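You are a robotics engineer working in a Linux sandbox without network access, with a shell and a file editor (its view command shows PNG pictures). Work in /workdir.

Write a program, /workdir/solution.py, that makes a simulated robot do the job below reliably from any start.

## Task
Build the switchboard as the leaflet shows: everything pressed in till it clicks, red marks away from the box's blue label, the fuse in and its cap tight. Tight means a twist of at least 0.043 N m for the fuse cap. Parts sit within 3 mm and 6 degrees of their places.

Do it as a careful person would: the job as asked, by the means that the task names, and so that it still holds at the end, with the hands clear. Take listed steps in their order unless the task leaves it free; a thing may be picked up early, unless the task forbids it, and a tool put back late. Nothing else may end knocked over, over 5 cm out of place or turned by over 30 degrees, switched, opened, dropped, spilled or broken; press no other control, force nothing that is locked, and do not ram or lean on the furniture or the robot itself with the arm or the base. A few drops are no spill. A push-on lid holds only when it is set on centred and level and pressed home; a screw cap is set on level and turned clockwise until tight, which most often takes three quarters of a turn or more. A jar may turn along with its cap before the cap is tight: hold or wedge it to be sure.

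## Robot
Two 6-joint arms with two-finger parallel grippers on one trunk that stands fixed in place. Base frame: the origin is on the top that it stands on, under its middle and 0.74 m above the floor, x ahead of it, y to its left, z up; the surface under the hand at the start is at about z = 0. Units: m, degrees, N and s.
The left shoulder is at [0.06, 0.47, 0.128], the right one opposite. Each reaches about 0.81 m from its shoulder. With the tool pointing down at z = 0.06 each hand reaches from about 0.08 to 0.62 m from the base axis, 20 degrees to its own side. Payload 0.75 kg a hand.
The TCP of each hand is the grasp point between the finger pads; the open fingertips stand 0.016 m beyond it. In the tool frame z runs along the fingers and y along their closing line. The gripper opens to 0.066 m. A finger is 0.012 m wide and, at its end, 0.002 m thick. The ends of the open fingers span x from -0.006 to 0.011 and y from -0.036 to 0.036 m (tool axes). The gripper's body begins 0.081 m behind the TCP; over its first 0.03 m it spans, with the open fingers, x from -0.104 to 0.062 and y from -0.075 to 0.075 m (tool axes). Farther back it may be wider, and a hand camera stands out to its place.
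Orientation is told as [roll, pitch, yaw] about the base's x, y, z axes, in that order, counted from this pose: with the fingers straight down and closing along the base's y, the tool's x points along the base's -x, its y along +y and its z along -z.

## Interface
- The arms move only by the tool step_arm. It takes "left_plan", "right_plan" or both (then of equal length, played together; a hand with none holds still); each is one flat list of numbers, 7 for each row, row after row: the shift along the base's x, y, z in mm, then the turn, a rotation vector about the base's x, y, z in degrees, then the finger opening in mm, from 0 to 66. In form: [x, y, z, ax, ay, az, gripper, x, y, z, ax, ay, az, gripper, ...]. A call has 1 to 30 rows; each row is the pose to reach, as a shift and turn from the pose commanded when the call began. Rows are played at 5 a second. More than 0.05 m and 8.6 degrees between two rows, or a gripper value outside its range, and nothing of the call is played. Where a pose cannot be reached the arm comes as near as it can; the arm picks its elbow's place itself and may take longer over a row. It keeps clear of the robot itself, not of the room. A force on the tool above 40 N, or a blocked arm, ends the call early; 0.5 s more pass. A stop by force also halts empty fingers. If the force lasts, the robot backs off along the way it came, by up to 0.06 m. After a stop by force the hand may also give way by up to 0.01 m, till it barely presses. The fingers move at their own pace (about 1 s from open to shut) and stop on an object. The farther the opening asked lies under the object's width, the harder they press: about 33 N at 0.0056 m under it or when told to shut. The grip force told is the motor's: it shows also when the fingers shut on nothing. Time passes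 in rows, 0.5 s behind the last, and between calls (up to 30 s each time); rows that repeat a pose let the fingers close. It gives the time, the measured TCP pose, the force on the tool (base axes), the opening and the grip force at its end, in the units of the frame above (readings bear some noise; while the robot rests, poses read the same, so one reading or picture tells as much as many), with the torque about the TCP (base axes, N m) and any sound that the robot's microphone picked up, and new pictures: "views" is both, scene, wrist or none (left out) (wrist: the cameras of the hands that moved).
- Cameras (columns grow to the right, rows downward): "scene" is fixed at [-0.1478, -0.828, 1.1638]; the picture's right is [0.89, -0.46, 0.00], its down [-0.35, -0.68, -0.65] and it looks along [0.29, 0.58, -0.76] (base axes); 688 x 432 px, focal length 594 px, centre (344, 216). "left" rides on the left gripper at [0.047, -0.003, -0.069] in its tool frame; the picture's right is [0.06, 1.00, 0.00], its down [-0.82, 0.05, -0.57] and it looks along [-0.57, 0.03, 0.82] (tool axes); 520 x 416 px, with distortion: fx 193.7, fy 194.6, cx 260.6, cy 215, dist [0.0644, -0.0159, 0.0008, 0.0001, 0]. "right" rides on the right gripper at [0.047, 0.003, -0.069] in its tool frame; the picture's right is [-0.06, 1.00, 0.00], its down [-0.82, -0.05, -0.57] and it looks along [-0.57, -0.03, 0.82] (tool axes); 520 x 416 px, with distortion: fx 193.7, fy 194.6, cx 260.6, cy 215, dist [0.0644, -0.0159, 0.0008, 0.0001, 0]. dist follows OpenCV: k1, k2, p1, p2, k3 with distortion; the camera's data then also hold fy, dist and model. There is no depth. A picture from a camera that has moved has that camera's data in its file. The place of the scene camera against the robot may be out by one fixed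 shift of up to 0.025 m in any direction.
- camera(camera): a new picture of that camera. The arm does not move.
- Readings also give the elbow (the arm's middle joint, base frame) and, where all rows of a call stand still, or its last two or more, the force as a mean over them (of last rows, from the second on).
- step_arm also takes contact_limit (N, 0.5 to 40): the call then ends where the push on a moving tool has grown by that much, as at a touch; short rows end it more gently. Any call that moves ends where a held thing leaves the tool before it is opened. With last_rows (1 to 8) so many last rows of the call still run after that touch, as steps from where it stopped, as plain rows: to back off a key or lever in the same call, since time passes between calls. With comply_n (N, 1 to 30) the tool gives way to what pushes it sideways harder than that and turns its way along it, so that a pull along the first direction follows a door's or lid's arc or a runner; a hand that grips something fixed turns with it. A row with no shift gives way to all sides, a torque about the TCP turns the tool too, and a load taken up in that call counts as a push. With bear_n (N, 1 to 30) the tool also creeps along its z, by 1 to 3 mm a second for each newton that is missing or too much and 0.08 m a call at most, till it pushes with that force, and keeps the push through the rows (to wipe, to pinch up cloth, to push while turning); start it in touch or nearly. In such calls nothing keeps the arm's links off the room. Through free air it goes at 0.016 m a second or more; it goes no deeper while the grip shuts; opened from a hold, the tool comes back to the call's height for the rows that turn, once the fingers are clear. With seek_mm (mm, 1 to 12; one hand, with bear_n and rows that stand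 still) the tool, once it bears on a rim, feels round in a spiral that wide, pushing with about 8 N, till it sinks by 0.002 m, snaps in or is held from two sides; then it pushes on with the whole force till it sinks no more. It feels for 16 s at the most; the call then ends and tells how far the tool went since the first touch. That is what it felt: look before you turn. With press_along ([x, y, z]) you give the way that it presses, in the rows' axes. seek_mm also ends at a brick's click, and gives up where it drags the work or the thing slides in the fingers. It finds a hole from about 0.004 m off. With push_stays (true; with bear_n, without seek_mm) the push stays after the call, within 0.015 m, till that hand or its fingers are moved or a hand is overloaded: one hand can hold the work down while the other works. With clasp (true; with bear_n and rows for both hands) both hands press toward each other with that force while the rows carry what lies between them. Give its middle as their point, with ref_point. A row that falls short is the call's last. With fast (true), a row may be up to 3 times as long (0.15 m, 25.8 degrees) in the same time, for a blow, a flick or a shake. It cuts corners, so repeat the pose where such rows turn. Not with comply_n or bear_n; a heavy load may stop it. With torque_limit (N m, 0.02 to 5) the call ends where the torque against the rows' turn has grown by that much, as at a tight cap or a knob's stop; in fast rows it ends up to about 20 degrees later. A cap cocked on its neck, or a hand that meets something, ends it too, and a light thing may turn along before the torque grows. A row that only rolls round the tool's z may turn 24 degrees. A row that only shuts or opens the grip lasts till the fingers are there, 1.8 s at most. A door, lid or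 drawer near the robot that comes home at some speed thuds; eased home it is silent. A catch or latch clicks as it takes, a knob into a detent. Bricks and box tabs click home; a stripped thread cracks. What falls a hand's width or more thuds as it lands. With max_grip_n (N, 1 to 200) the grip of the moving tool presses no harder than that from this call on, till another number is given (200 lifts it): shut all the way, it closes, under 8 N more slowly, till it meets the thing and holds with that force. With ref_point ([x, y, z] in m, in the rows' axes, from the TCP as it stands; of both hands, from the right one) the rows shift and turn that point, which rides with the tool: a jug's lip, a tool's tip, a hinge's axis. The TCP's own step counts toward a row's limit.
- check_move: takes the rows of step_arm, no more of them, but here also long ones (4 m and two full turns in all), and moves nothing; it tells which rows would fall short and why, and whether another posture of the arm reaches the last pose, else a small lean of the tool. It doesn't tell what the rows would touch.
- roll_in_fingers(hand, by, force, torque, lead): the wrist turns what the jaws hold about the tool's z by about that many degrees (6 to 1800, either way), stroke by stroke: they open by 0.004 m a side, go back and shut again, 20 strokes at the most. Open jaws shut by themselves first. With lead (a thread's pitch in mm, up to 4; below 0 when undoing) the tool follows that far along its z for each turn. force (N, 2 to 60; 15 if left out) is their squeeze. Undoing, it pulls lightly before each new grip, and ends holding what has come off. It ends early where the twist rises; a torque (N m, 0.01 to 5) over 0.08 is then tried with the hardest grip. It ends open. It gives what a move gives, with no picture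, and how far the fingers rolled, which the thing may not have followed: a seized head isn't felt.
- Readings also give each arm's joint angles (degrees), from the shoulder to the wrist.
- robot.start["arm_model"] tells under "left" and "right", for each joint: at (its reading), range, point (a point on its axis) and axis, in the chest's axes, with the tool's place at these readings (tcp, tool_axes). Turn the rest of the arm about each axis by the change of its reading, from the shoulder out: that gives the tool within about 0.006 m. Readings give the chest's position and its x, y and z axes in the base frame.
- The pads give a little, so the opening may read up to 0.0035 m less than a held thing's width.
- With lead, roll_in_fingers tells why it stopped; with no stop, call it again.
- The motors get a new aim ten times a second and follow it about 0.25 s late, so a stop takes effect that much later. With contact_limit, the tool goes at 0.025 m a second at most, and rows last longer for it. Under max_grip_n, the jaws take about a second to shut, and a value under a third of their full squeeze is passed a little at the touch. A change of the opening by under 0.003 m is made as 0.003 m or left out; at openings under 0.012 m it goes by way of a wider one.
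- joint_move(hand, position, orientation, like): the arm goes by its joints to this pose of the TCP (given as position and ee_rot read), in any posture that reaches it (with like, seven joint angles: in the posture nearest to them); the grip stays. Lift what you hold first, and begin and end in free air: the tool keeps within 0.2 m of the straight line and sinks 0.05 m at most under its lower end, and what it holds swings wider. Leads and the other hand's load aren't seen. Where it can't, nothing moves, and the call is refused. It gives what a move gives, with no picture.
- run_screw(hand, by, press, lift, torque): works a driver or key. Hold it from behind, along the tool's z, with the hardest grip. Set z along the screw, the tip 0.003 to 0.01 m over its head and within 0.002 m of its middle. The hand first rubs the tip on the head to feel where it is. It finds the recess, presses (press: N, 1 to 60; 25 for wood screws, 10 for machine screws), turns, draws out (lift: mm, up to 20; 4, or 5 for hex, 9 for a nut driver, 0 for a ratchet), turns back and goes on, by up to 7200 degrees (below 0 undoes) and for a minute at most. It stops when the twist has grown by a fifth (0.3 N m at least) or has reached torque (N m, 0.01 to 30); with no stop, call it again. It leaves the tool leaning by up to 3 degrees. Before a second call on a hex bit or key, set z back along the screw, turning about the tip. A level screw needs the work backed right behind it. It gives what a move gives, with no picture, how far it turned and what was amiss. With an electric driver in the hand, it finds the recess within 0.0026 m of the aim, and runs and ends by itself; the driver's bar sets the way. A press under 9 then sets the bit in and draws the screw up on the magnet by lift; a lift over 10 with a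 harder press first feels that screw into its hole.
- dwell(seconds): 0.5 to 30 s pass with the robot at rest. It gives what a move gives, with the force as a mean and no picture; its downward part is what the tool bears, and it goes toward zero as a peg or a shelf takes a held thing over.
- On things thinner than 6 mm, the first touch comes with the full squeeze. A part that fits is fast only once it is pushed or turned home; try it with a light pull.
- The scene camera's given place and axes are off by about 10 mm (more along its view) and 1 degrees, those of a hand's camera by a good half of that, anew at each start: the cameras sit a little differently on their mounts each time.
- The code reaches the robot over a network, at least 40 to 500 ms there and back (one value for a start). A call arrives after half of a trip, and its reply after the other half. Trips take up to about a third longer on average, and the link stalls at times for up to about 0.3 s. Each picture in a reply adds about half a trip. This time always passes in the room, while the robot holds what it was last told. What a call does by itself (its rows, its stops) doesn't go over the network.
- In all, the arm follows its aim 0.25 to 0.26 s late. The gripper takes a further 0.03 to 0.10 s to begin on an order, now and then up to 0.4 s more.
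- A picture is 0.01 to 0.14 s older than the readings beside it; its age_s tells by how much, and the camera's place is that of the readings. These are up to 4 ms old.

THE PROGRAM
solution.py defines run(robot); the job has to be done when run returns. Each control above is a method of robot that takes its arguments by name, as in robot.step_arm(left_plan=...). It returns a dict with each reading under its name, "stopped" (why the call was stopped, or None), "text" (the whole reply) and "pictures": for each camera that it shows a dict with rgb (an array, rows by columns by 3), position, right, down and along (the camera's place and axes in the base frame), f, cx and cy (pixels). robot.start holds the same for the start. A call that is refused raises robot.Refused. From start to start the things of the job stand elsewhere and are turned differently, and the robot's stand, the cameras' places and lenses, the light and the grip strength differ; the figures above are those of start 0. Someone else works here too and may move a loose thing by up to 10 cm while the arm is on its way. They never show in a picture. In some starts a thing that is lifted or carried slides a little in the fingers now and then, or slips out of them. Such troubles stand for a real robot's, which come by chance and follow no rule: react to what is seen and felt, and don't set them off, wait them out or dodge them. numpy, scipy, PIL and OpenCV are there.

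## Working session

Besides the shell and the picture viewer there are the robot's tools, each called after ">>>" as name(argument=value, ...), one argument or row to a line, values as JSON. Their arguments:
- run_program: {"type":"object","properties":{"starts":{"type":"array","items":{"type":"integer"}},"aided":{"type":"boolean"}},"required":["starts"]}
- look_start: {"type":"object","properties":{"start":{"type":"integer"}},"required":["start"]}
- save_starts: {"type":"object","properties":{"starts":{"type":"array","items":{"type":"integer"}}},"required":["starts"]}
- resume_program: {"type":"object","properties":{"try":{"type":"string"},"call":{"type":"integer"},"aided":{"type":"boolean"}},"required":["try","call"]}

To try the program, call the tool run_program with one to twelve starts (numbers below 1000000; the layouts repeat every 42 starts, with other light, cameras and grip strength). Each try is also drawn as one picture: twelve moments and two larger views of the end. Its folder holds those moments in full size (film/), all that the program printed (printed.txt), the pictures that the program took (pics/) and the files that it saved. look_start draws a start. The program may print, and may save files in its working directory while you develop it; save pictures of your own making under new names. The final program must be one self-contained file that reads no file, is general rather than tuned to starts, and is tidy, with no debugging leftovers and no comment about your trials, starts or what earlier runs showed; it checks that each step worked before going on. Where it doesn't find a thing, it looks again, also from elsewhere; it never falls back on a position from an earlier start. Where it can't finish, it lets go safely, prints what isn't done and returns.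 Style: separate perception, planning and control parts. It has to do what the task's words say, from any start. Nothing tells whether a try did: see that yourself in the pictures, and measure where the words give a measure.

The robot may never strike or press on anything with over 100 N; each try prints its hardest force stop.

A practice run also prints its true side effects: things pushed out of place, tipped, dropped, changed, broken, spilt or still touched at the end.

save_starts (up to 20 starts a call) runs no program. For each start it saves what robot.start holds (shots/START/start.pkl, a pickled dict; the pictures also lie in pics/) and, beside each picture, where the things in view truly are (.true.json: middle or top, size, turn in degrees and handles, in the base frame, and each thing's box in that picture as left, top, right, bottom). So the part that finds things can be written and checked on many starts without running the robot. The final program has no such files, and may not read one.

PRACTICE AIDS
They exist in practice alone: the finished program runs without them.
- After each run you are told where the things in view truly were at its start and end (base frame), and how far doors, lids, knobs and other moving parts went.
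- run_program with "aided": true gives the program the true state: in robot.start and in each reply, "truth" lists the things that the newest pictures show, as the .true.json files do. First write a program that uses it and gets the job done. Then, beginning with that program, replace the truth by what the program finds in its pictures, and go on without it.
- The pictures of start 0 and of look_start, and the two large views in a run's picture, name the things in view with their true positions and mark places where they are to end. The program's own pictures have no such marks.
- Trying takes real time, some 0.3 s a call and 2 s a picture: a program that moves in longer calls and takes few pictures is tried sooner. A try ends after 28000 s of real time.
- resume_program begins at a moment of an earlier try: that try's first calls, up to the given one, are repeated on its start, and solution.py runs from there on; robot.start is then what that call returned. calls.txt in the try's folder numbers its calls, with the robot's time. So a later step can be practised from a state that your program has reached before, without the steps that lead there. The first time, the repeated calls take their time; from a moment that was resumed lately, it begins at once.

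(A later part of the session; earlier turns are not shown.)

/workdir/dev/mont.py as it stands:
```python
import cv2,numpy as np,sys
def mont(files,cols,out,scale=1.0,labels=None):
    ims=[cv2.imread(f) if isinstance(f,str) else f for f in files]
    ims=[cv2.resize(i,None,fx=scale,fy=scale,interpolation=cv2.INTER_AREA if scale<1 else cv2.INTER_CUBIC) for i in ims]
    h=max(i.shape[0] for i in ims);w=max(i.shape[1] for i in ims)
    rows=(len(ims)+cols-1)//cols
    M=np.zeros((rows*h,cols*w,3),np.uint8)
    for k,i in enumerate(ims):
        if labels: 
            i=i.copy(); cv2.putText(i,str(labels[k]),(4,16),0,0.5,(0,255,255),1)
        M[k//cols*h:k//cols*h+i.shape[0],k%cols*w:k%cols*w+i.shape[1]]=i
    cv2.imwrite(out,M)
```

View /workdir/runs/005_start2/film.png

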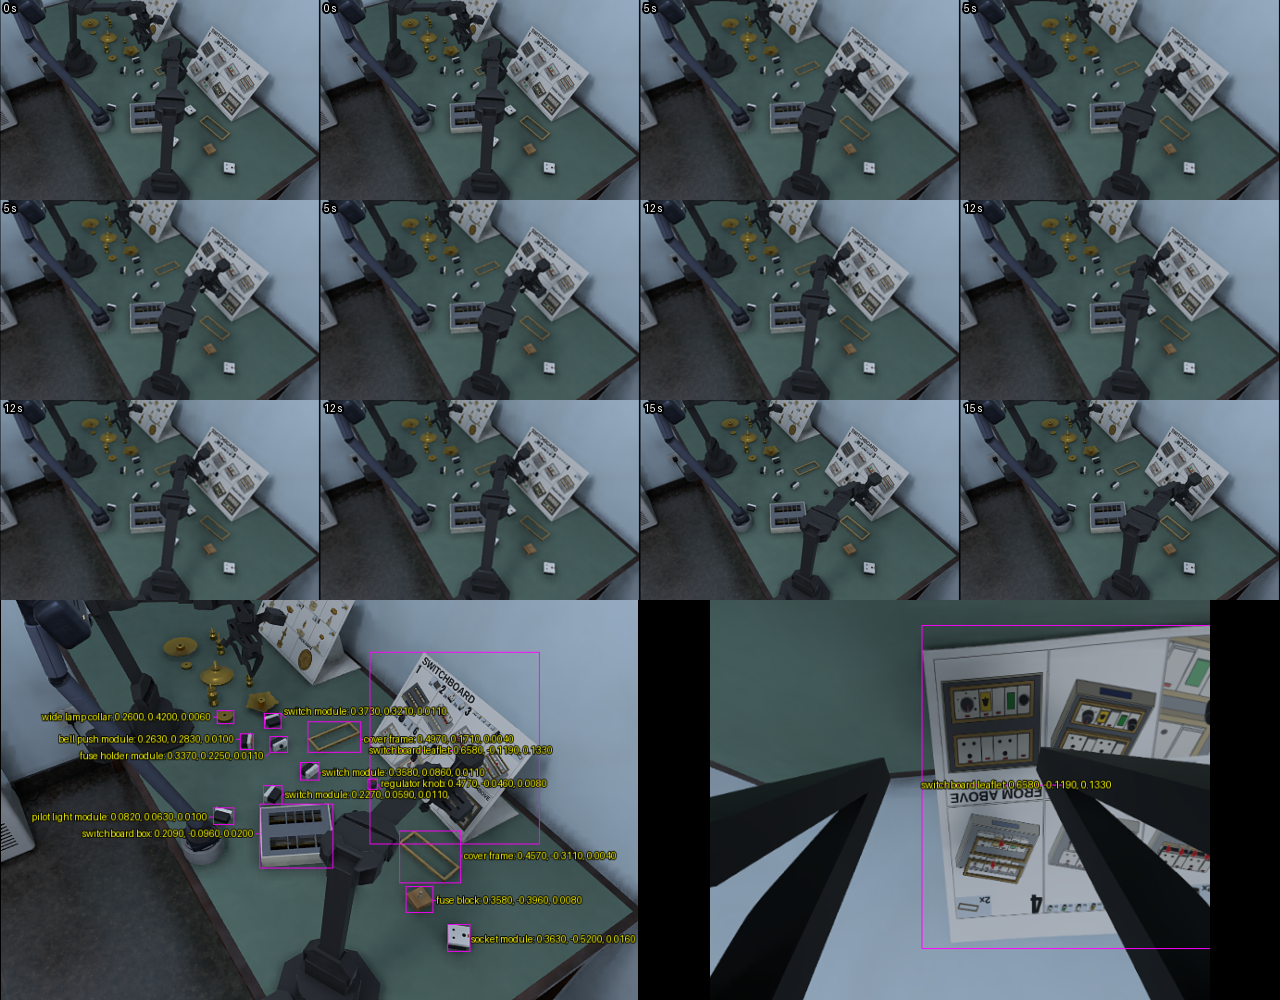

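```bash
cd /workdir/runs/005_start2; grep -v -E "^(left_|chest|right_elbow|right_torque|right_open|right_grip)" printed.txt | cut -c1-400 | tail -50; cd /workdir/dev;  python3 -c "
from mont import *
import glob
F=sorted(glob.glob('../runs/005_start2/pics/0*_right.png'))[1:]
mont([cv2.imread(f)[::-1,::-1] for f in F],3,'m1.png',scale=1.3)
"
```

```text
right_position: [0.5003, -0.2409, 0.1942]
right_ee_rot: [-0.2, -39.1, 0.6]
right_wrist_force: [2.9, 2.5, 1.3]
right_joint angles: [36.0, 7.2, 0.0, 96.1, -30.0, 47.4, 50.3]
right joints allow a turn about the tool's z of: [120.0, -220.0]
go right [0.5, -0.14, 0.2] time_s: 6.8
right_position: [0.4958, -0.1424, 0.1975]
right_ee_rot: [0.3, -39.6, 0.8]
right_wrist_force: [-3.3, -3.7, -1.5]
right_joint angles: [46.4, 18.4, 0.0, 79.7, -32.8, 56.5, 57.8]
right joints allow a turn about the tool's z of: [110.0, -230.0]
go right [0.5, -0.04, 0.2] time_s: 8.2
right_position: [0.4976, -0.0405, 0.197]
right_ee_rot: [0.0, -39.8, 0.8]
right_wrist_force: [-3.8, -6.2, -0.7]
right_joint angles: [54.1, 37.1, 0.0, 49.3, -33.0, 70.5, 58.0]
right joints allow a turn about the tool's z of: [110.0, -230.0]
go right [0.5, 0.04, 0.2] time_s: 9.3
right_position: [0.499, 0.0014, 0.1963]
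right_ee_rot: [0.0, -39.9, 0.8]
right_wrist_force: [-2.2, -3.2, -0.4]
right_joint angles: [56.5, 54.6, 0.0, 16.7, -32.2, 84.5, 51.8]
right hand out of reach, approached as far as the arm can: row 2 (row 2: the arm is stretched; short by 0.012 m and 0.0 degrees)
right joints allow a turn about the tool's z of: [120.0, -220.0]
go right [0.52, 0.04, 0.12] time_s: 10.3
right_position: [0.5062, -0.0003, 0.1621]
right_ee_rot: [0.2, -35.8, 0.6]
right_wrist_force: [-0.9, -2.1, 0.1]
right_joint angles: [54.9, 56.7, 0.0, 17.5, -28.4, 83.6, 51.8]
right hand out of reach, approached as far as the arm can: row 2 (row 2: the arm is stretched; short by 0.018 m and 2.0 degrees)
right joints allow a turn about the tool's z of: [120.0, -220.0]
go right [0.52, -0.06, 0.12] time_s: 11.9
right_position: [0.5053, -0.1012, 0.1499]
right_ee_rot: [-0.6, -34.6, 0.8]
right_wrist_force: [4.4, 5.3, 0.3]
right_joint angles: [48.0, 29.6, 0.0, 69.0, -29.2, 60.2, 57.3]
right joints allow a turn about the tool's z of: [110.0, -230.0]
go right [0.52, -0.16, 0.12] time_s: 13.3
right_position: [0.5064, -0.2001, 0.156]
right_ee_rot: [-0.1, -34.8, 0.5]
right_wrist_force: [3.6, 3.7, 0.1]
right_joint angles: [39.0, 15.8, 0.0, 89.8, -28.0, 49.5, 52.2]
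right joints allow a turn about the tool's z of: [120.0, -220.0]
go right [0.52, -0.26, 0.12] time_s: 14.8
right_position: [0.5078, -0.3026, 0.1568]
right_ee_rot: [0.3, -34.8, 0.3]
right_wrist_force: [3.1, 1.8, 0.6]
right_joint angles: [26.4, 5.9, 0.0, 103.5, -22.1, 40.8, 39.0]
right joints allow a turn about the tool's z of: [130.0, -210.0]
dict_keys(['stopped', 'text', 'time_s', 'left_position', 'left_ee_rot', 'left_wrist_force', 'left_torque', 'left_opening', 'left_gripper_force', 'left_joint angles', 'left_elbow', 'right_position', 'right_ee_rot', 'right_wrist_force', 'right_torque', 'right_opening', 'right_gripper_force', 'right_joint angles', 'right_elbow', "right joints allow a turn about the tool's z of", 'chest position', 'ch
```

View /workdir/dev/m1.png

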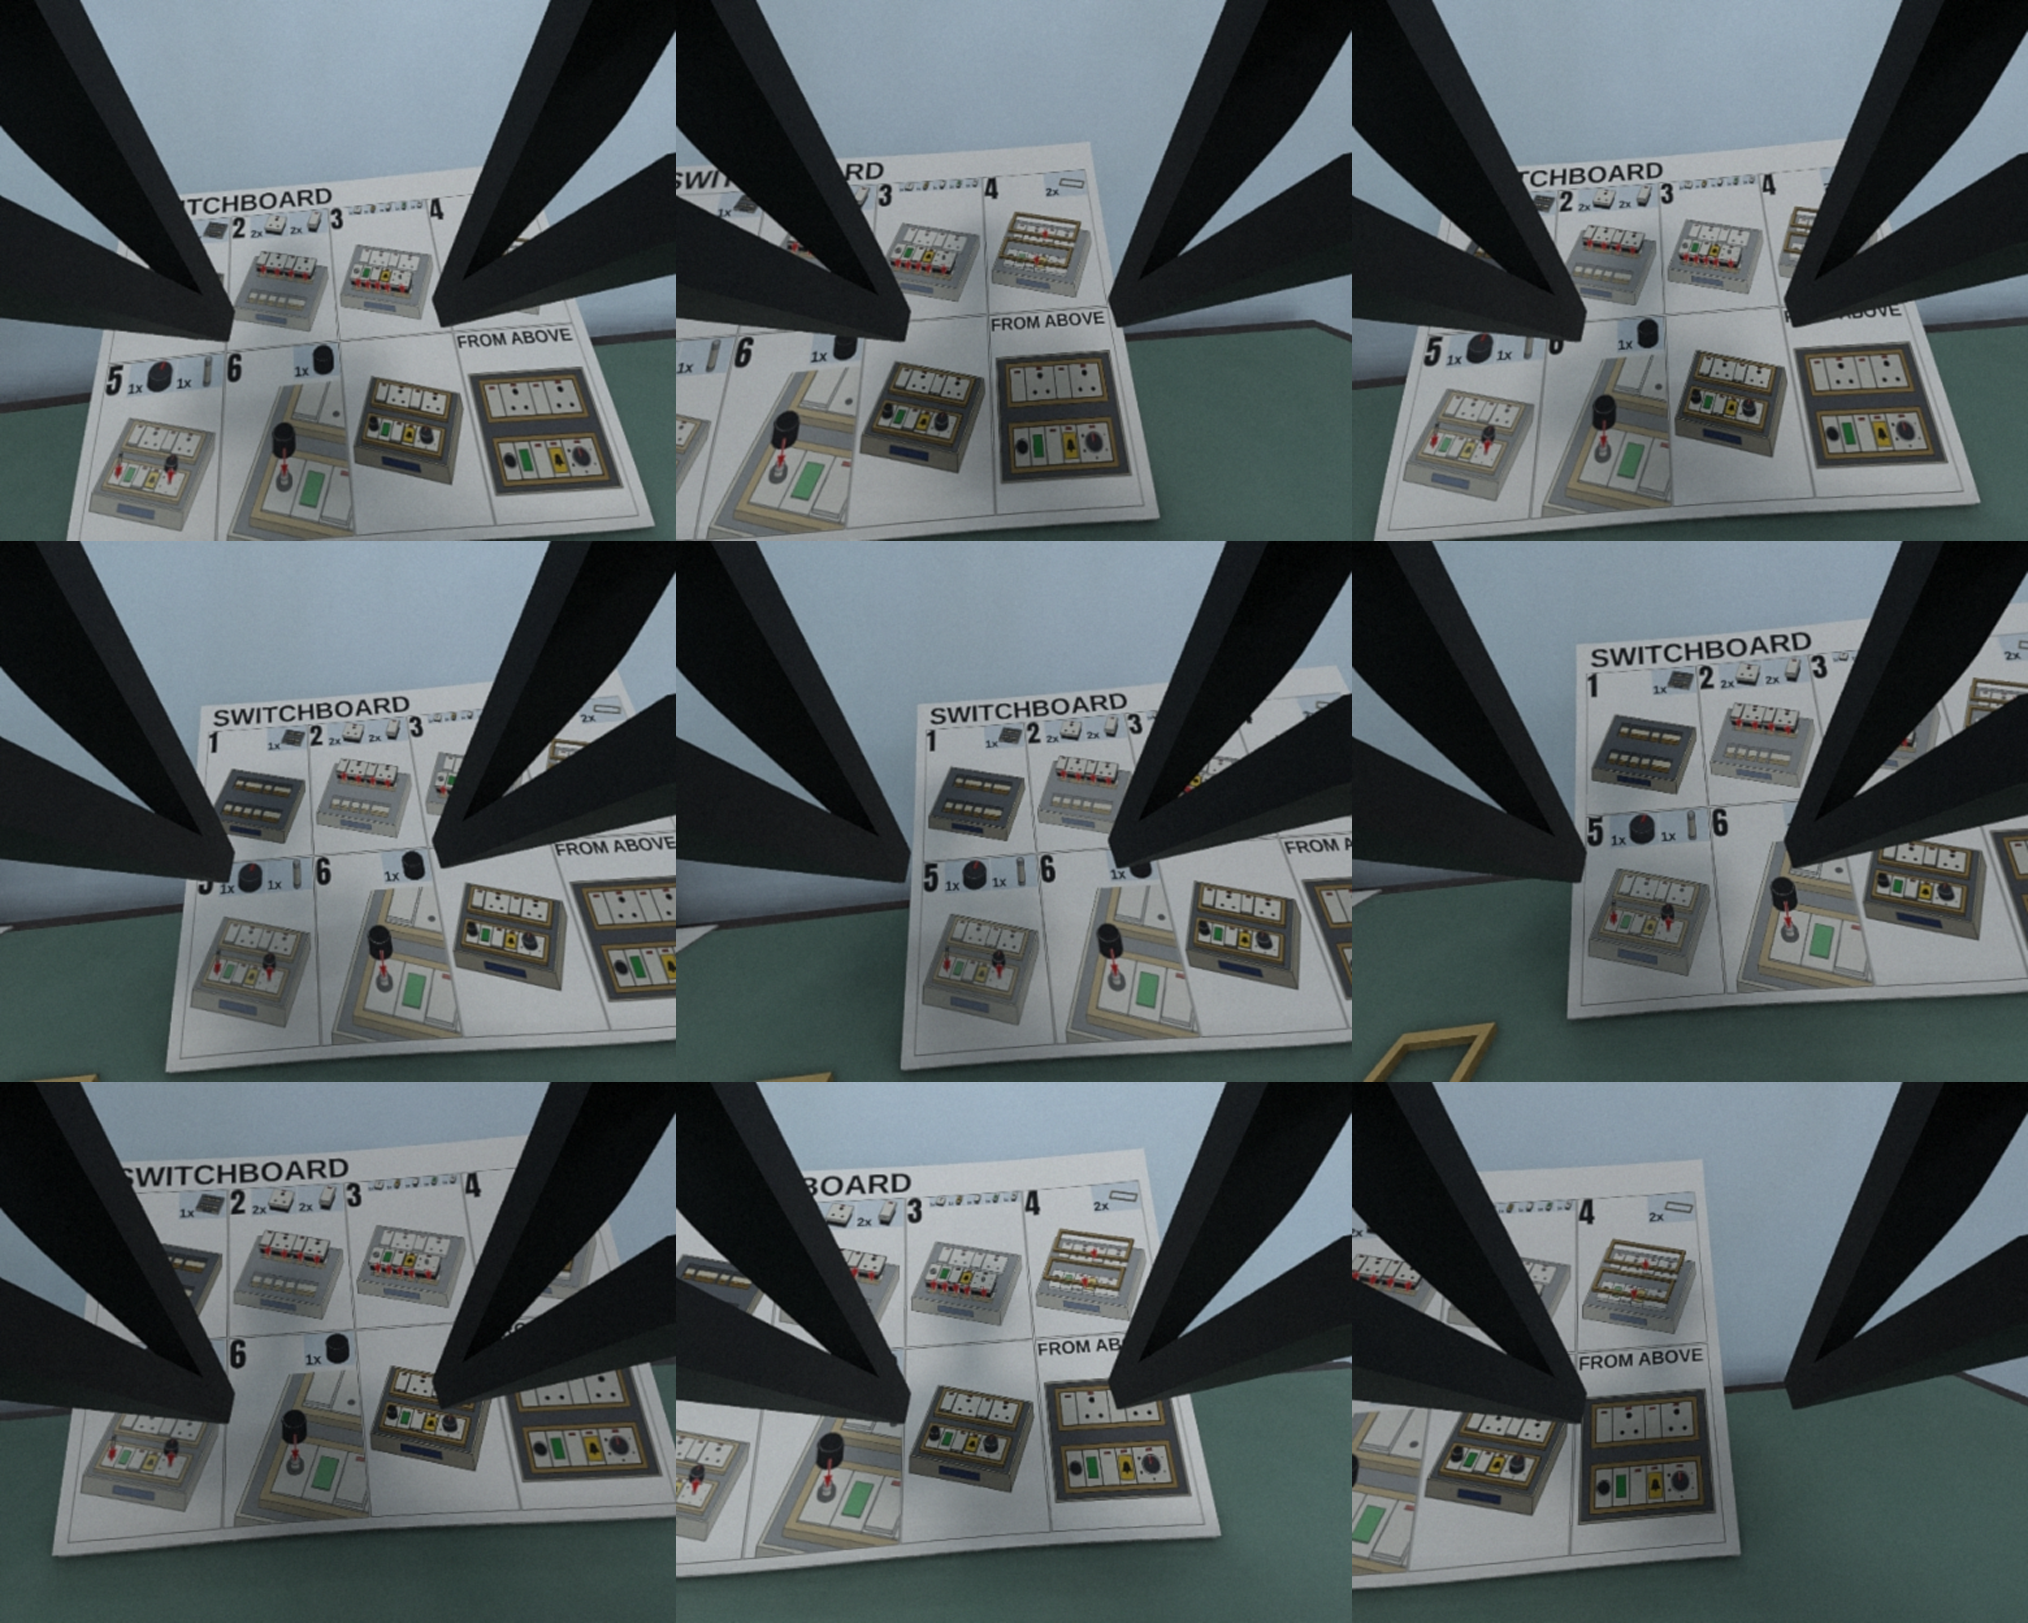

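```bash
mkdir -p /workdir/dev; cd /workdir/dev; cat > base.py <<'E'
import numpy as np, pickle, os, sys, time
from scipy.spatial.transform import Rotation as Rot
R0=np.diag([-1.,1,-1])
def rot(rpy): return Rot.from_euler('xyz',rpy,degrees=True).as_matrix()@R0
def rpy(R): return Rot.from_matrix(R@R0.T).as_euler('xyz',degrees=True)
def Rz(a): return Rot.from_euler('z',a,degrees=True).as_matrix()
def Ry(a): return Rot.from_euler('y',a,degrees=True).as_matrix()
def Rx(a): return Rot.from_euler('x',a,degrees=True).as_matrix()
SH={'left':np.array([0.06,0.47,0.128]),'right':np.array([0.06,-0.47,0.128])}
class Bot:
    def __init__(s,robot):
        s.robot=robot; s.r=robot.start; s.log=[('start',{},robot.start)]
        s.cmd={h:[np.array(s.r[h+'_position']),rot(s.r[h+'_ee_rot'])] for h in ('left','right')}
        s.g={h:66 for h in ('left','right')}
    def pose(s,h): return np.array(s.r[h+'_position']),rot(s.r[h+'_ee_rot'])
    def call(s,name,**kw):
        s.r=getattr(s.robot,name)(**kw); s.log.append((name,kw,s.r)); return s.r
    def extra(s):
        return [l for l in s.r['text'].split('\n') if not l.startswith(('left_','right_','chest','time_s','left joints','right joints'))]
    def go(s,h,p,R,g=None,views='none',hold=1,step=35,**kw):
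        if g is not None: s.g[h]=g
        while True:
            d=(np.array(p)-s.cmd[h][0])*1000; rv=np.degrees(Rot.from_matrix(R@s.cmd[h][1].T).as_rotvec())
            n=int(max(np.linalg.norm(d)/step,np.linalg.norm(rv)/8))+1
            m=min(n,30-hold)
            rows=[]
            for i in range(1,m+1): rows+=list(d*i/n)+list(rv*i/n)+[s.g[h]]
            rows+=rows[-7:]*hold
            r=s.call('step_arm',**{h+'_plan':[float(x) for x in rows]},views=views if m==n else 'none',**kw)
            s.cmd[h]=[s.cmd[h][0]+d*m/n/1000,Rot.from_rotvec(np.radians(rv*m/n)).as_matrix()@s.cmd[h][1]]
            if r['stopped'] or 'out of reach' in r['text']:
                print('!!',r['stopped'],s.extra()); s.cmd[h]=list(s.pose(h)); break
            if m==n: break
        return r
    def save(s,name='log.pkl'): pickle.dump(s.log,open(name,'wb'))
E
cat > ../solution.py <<'E'
import sys; sys.path.insert(0,'/workdir/dev')
from base import *
def run(robot):
    b=Bot(robot); t0=time.time()
    T={}
    for t in robot.start['truth']: T.setdefault(t['name'],[]).append(t)
    def look(h,c,yaw,pitch=0,dist=0.03):
        R=rot([0,pitch,yaw]); p=np.array(c)-R[:,2]*dist
        hi=b.cmd[h][0].copy(); hi[2]=max(hi[2],0.1)
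        b.go(h,hi,b.cmd[h][1],hold=0)
        b.go(h,[p[0],p[1],max(p[2],0.1)],R,hold=0)
        b.go(h,p,R,views='wrist',hold=2)
        print(h,np.round(p,4),b.r[h+'_position'],b.r[h+'_ee_rot'],[0,pitch,yaw],time.time()-t0)
    b.go('left',[0.3,0.4,0.25],rot([0,0,0]))
    c=np.array([0.209,-0.096,0.04])
    for yaw in (-27,18,63,108,153):
        look('right',c,yaw,0,0.06)
    u=np.array([np.cos(np.radians(153)),np.sin(np.radians(153)),0]); v=np.array([-u[1],u[0],0])
    for a,bb in ((0.04,0.03),(-0.04,0.03),(-0.04,-0.03),(0.04,-0.03)):
        look('right',c+a*u+bb*v,63,0,0.025)
    for c in ([0.23,-0.277,0.041],[0.41,-0.172,0.031],[0.376,-0.112,0.018],[0.358,-0.396,0.037],[0.457,-0.311,0.008]):
        for yaw,pitch in ((0,0),(90,-20),(45,25)):
            look('right',c,yaw,pitch,0.025)
    b.go('right',[0.3,-0.4,0.25],rot([0,0,0]))
    for c,yaws in (([0.263,0.283,0.02],(-32,58,-122)),([0.337,0.225,0.02],(-84,6,-174)),([0.358,0.086,0.02],(-72,18,-162)),([0.227,0.059,0.02],(-58,32,-148)),([0.082,0.063,0.02],(-140,-50))):
        for yaw in yaws: look('left',c,yaw,0,0.025)
    b.save()
E
```

```text
(no output)
```

>>> run_program(
  starts=[2],
  aided=true,
)

```text
start 2: the program ran to its end; ended at 189 s after 116 calls; force stops 0; side effects: none; picture: runs/006_start2/film.png
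truly, at the start (base frame, m): switchboard box middle [0.209, -0.096, 0.02], turned 153.0 degrees; cartridge fuse middle [0.358, -0.396, 0.021], turned -94.0 degrees; switch module middle [0.373, 0.321, 0.011], turned -94.0 degrees; socket module middle [0.41, -0.172, 0.016], turned -176.0 degrees; switch module middle [0.227, 0.059, 0.011], turned -58.0 degrees; socket module middle [0.363, -0.52, 0.016], turned -131.0 degrees; fuse holder module middle [0.337, 0.225, 0.011], turned 96.0 degrees; pilot light module middle [0.082, 0.063, 0.01], turned -140.0 degrees; switch module middle [0.358, 0.086, 0.011], turned 108.0 degrees; bell push module middle [0.263, 0.283, 0.01], turned 148.0 degrees; fan regulator module middle [0.23, -0.277, 0.021], turned -155.0 degrees; regulator knob middle [0.477, -0.046, 0.008], turned -88.0 degrees; fuse cap middle [0.376, -0.112, 0.009], turned 25.0 degrees; cover frame middle [0.497, 0.171, 0.004], turned 0.0 degrees; cover frame middle [0.457, -0.311, 0.004], turned 99.0 degrees; switchboard leaflet middle [0.658, -0.119, 0.133], turned -92.0 degrees
truly, at the end (base frame, m): switchboard box middle [0.209, -0.096, 0.02], turned 153.0 degrees; cartridge fuse middle [0.358, -0.396, 0.021], turned -94.0 degrees; switch module middle [0.373, 0.321, 0.011], turned -94.0 degrees; socket module middle [0.41, -0.172, 0.016], turned -176.0 degrees; switch module middle [0.227, 0.059, 0.011], turned -58.0 degrees; socket module middle [0.363, -0.52, 0.016], turned -131.0 degrees; fuse holder module middle [0.337, 0.225, 0.011], turned 96.0 degrees; pilot light module middle [0.082, 0.063, 0.01], turned -140.0 degrees; switch module middle [0.34, 0.165, 0.011], turned 103.0 degrees; bell push module middle [0.263, 0.283, 0.01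], turned 148.0 degrees; fan regulator module middle [0.23, -0.277, 0.021], turned -155.0 degrees; regulator knob middle [0.477, -0.046, 0.008], turned -88.0 degrees; fuse cap middle [0.376, -0.112, 0.009], turned 25.0 degrees; cover frame middle [0.497, 0.171, 0.004], turned 0.0 degrees; cover frame middle [0.457, -0.311, 0.004], turned 99.0 degrees; fuse block middle [0.358, -0.396, 0.008], turned -94.0 degrees
20.4, 89.8] [0, -20, 90] 27.711074590682983
right [ 0.3655 -0.3885  0.0597] [0.3646, -0.3879, 0.0659] [1.3, 24.5, 44.7] [0, 25, 45] 29.223480701446533
right [ 0.457 -0.311  0.033] [0.4562, -0.3137, 0.0388] [0.7, -0.2, -0.1] [0, 0, 0] 30.584702968597412
right [ 0.457  -0.3196  0.0315] [0.4547, -0.3208, 0.0396] [1.4, -20.5, 89.9] [0, -20, 90] 32.45053482055664
right [ 0.4645 -0.3035  0.0307] [0.4651, -0.3048, 0.0363] [1.2, 24.7, 45.2] [0, 25, 45] 34.06798481941223
left [0.263 0.283 0.045] [0.2631, 0.2842, 0.05] [-0.7, -0.6, -32.0] [0, 0, -32] 36.18063163757324
left [0.263 0.283 0.045] [0.262, 0.2838, 0.0517] [-0.6, -0.7, 58.0] [0, 0, 58] 37.78258991241455
left [0.263 0.283 0.045] [0.2619, 0.2849, 0.0515] [-1.4, -0.4, -121.9] [0, 0, -122] 40.1942663192749
left [0.337 0.225 0.045] [0.3362, 0.2257, 0.0525] [-1.1, -0.3, -84.1] [0, 0, -84] 41.55257701873779
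left [0.337 0.225 0.045] [0.3365, 0.2252, 0.0506] [-0.6, -0.3, 6.1] [0, 0, 6] 43.26264238357544
left [0.337 0.225 0.045] [0.3368, 0.2266, 0.0506] [-1.3, -0.9, -173.8] [0, 0, -174] 45.472670555114746
left [0.358 0.086 0.045] [0.3575, 0.0888, 0.0495] [-0.9, -0.3, -72.0] [0, 0, -72] 47.17063307762146
left [0.358 0.086 0.045] [0.3572, 0.087, 0.0485] [-0.3, -0.3, 18.2] [0, 0, 18] 48.65390181541443
left [0.358 0.086 0.045] [0.357, 0.0877, 0.0484] [-1.4, -0.9, -161.8] [0, 0, -162] 50.65259003639221
left [0.227 0.059 0.045] [0.2244, 0.0606, 0.0494] [-0.9, -0.3, -58.0] [0, 0, -58] 52.346755504608154
left [0.227 0.059 0.045] [0.2256, 0.0596, 0.0503] [-0.4, -0.7, 31.8] [0, 0, 32] 54.1441433429718
!! None ['left hand out of reach, approached as far as the arm can: row 10 (row 10: joint 6 at its end (1 is at the shoulder); short by 0.001 m and 3.0 degrees)']
!! None ['left hand out of reach, approached as far as the arm can: row 1 (row 1: joint 6 at its end (1 is at the shoulder); short by 0.004 m and 7.0 degrees)']
left [0.227 0.059 0.045] [0.2264, 0.063, 0.0968] [-0.6, -2.3, 106.8] [0, 0, -148] 56.0626003742218
!! None ['left hand out of reach, approached as far as the arm can: row 1 (row 1: joint 6 at its end (1 is at the shoulder); short by 0.01 m and 7.0 degrees)']
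!! None ['left hand out of reach, approached as far as the arm can: row 1 (row 1: joint 6 at its end (1 is at the shoulder); short by 0.01 m and 7.0 degrees)']
left [0.082 0.063 0.045] [0.2266, 0.0641, 0.0976] [-0.4, -2.6, 107.2] [0, 0, -140] 57.06454038619995
left [0.082 0.063 0.045] [0.0861, 0.0611, 0.0544] [0.5, 2.3, -49.6] [0, 0, -50] 58.88839554786682
```

```bash
cd /workdir/dev; head -24 ../runs/006_start2/printed.txt; python3 -c "
from mont import *
import pickle
L=pickle.load(open('../runs/006_start2/log.pkl','rb'))
I=[p['rgb'][:,:,::-1] for n,k,r in L[1:] for c,p in r.get('pictures',{}).items()]
print(len(I))
g=lambda i:(255*(i/255.)**0.7).astype('uint8')
mont([g(i) for i in I[:9]],3,'m1.png',scale=1.3,labels=range(9))
mont([g(i[40:300,130:390]) for i in I[9:24]],5,'m2.png',scale=1.6,labels=range(9,24))
mont([g(i[40:300,130:390]) for i in I[24:]],5,'m3.png',scale=1.6,labels=range(24,40))
"
```

```text
right [ 0.209 -0.096  0.1  ] [0.2086, -0.0976, 0.0973] [-0.7, -0.7, -27.0] [0, 0, -27] 1.6288044452667236
right [ 0.209 -0.096  0.1  ] [0.2073, -0.0971, 0.0976] [-0.3, 0.3, 17.9] [0, 0, 18] 2.7074742317199707
right [ 0.209 -0.096  0.1  ] [0.207, -0.0975, 0.098] [0.7, 0.5, 63.1] [0, 0, 63] 3.9437880516052246
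right [ 0.209 -0.096  0.1  ] [0.2065, -0.0999, 0.1005] [1.6, 0.3, 107.8] [0, 0, 108] 5.112151861190796
right [ 0.209 -0.096  0.1  ] [0.2075, -0.0996, 0.1019] [1.8, -0.7, 152.4] [0, 0, 153] 6.392461538314819
right [ 0.1597 -0.1046  0.065 ] [0.1599, -0.1055, 0.0735] [1.0, -0.4, 63.0] [0, 0, 63] 7.92548131942749
right [ 0.231  -0.1409  0.065 ] [0.2313, -0.1428, 0.0711] [0.9, -0.4, 63.0] [0, 0, 63] 9.053692817687988
right [ 0.2583 -0.0874  0.065 ] [0.2576, -0.0888, 0.0715] [1.0, -0.3, 63.0] [0, 0, 63] 10.342621088027954
right [ 0.187  -0.0511  0.065 ] [0.1859, -0.0524, 0.0718] [1.0, -0.3, 63.0] [0, 0, 63] 11.445349931716919
right [ 0.23  -0.277  0.066] [0.2294, -0.278, 0.0748] [0.9, -0.6, 0.3] [0, 0, 0] 12.728654146194458
right [ 0.23   -0.2856  0.0645] [0.2288, -0.2867, 0.0724] [1.3, -20.5, 90.0] [0, -20, 90] 14.245344877243042
right [ 0.2375 -0.2695  0.0637] [0.2367, -0.2695, 0.0706] [1.0, 24.6, 44.8] [0, 25, 45] 15.64175534248352
right [ 0.41  -0.172  0.056] [0.4072, -0.1712, 0.0601] [0.8, -0.3, 0.2] [0, 0, 0] 17.020664930343628
right [ 0.41   -0.1806  0.0545] [0.4095, -0.1812, 0.0609] [1.3, -20.2, 89.7] [0, -20, 90] 18.71516227722168
right [ 0.4175 -0.1645  0.0537] [0.4162, -0.1662, 0.0582] [1.1, 24.8, 45.1] [0, 25, 45] 20.089967489242554
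right [ 0.376 -0.112  0.043] [0.3756, -0.1135, 0.049] [0.6, -0.2, -0.1] [0, 0, 0] 21.42087197303772
right [ 0.376  -0.1206  0.0415] [0.3738, -0.1228, 0.0464] [1.1, -20.3, 89.7] [0, -20, 90] 23.024578332901
right [ 0.3835 -0.1045  0.0407] [0.3823, -0.1063, 0.0441] [1.2, 24.9, 44.8] [0, 25, 45] 24.539124011993408
right [ 0.358 -0.396  0.062] [0.3573, -0.3969, 0.0692] [0.8, -0.5, 0.0] [0, 0, 0] 26.03627347946167
right [ 0.358  -0.4046  0.0605] [0.3562, -0.4057, 0.0676] [1.5, -20.4, 89.8] [0, -20, 90] 27.711074590682983
right [ 0.3655 -0.3885  0.0597] [0.3646, -0.3879, 0.0659] [1.3, 24.5, 44.7] [0, 25, 45] 29.223480701446533
right [ 0.457 -0.311  0.033] [0.4562, -0.3137, 0.0388] [0.7, -0.2, -0.1] [0, 0, 0] 30.584702968597412
right [ 0.457  -0.3196  0.0315] [0.4547, -0.3208, 0.0396] [1.4, -20.5, 89.9] [0, -20, 90] 32.45053482055664
right [ 0.4645 -0.3035  0.0307] [0.4651, -0.3048, 0.0363] [1.2, 24.7, 45.2] [0, 25, 45] 34.06798481941223
38
```

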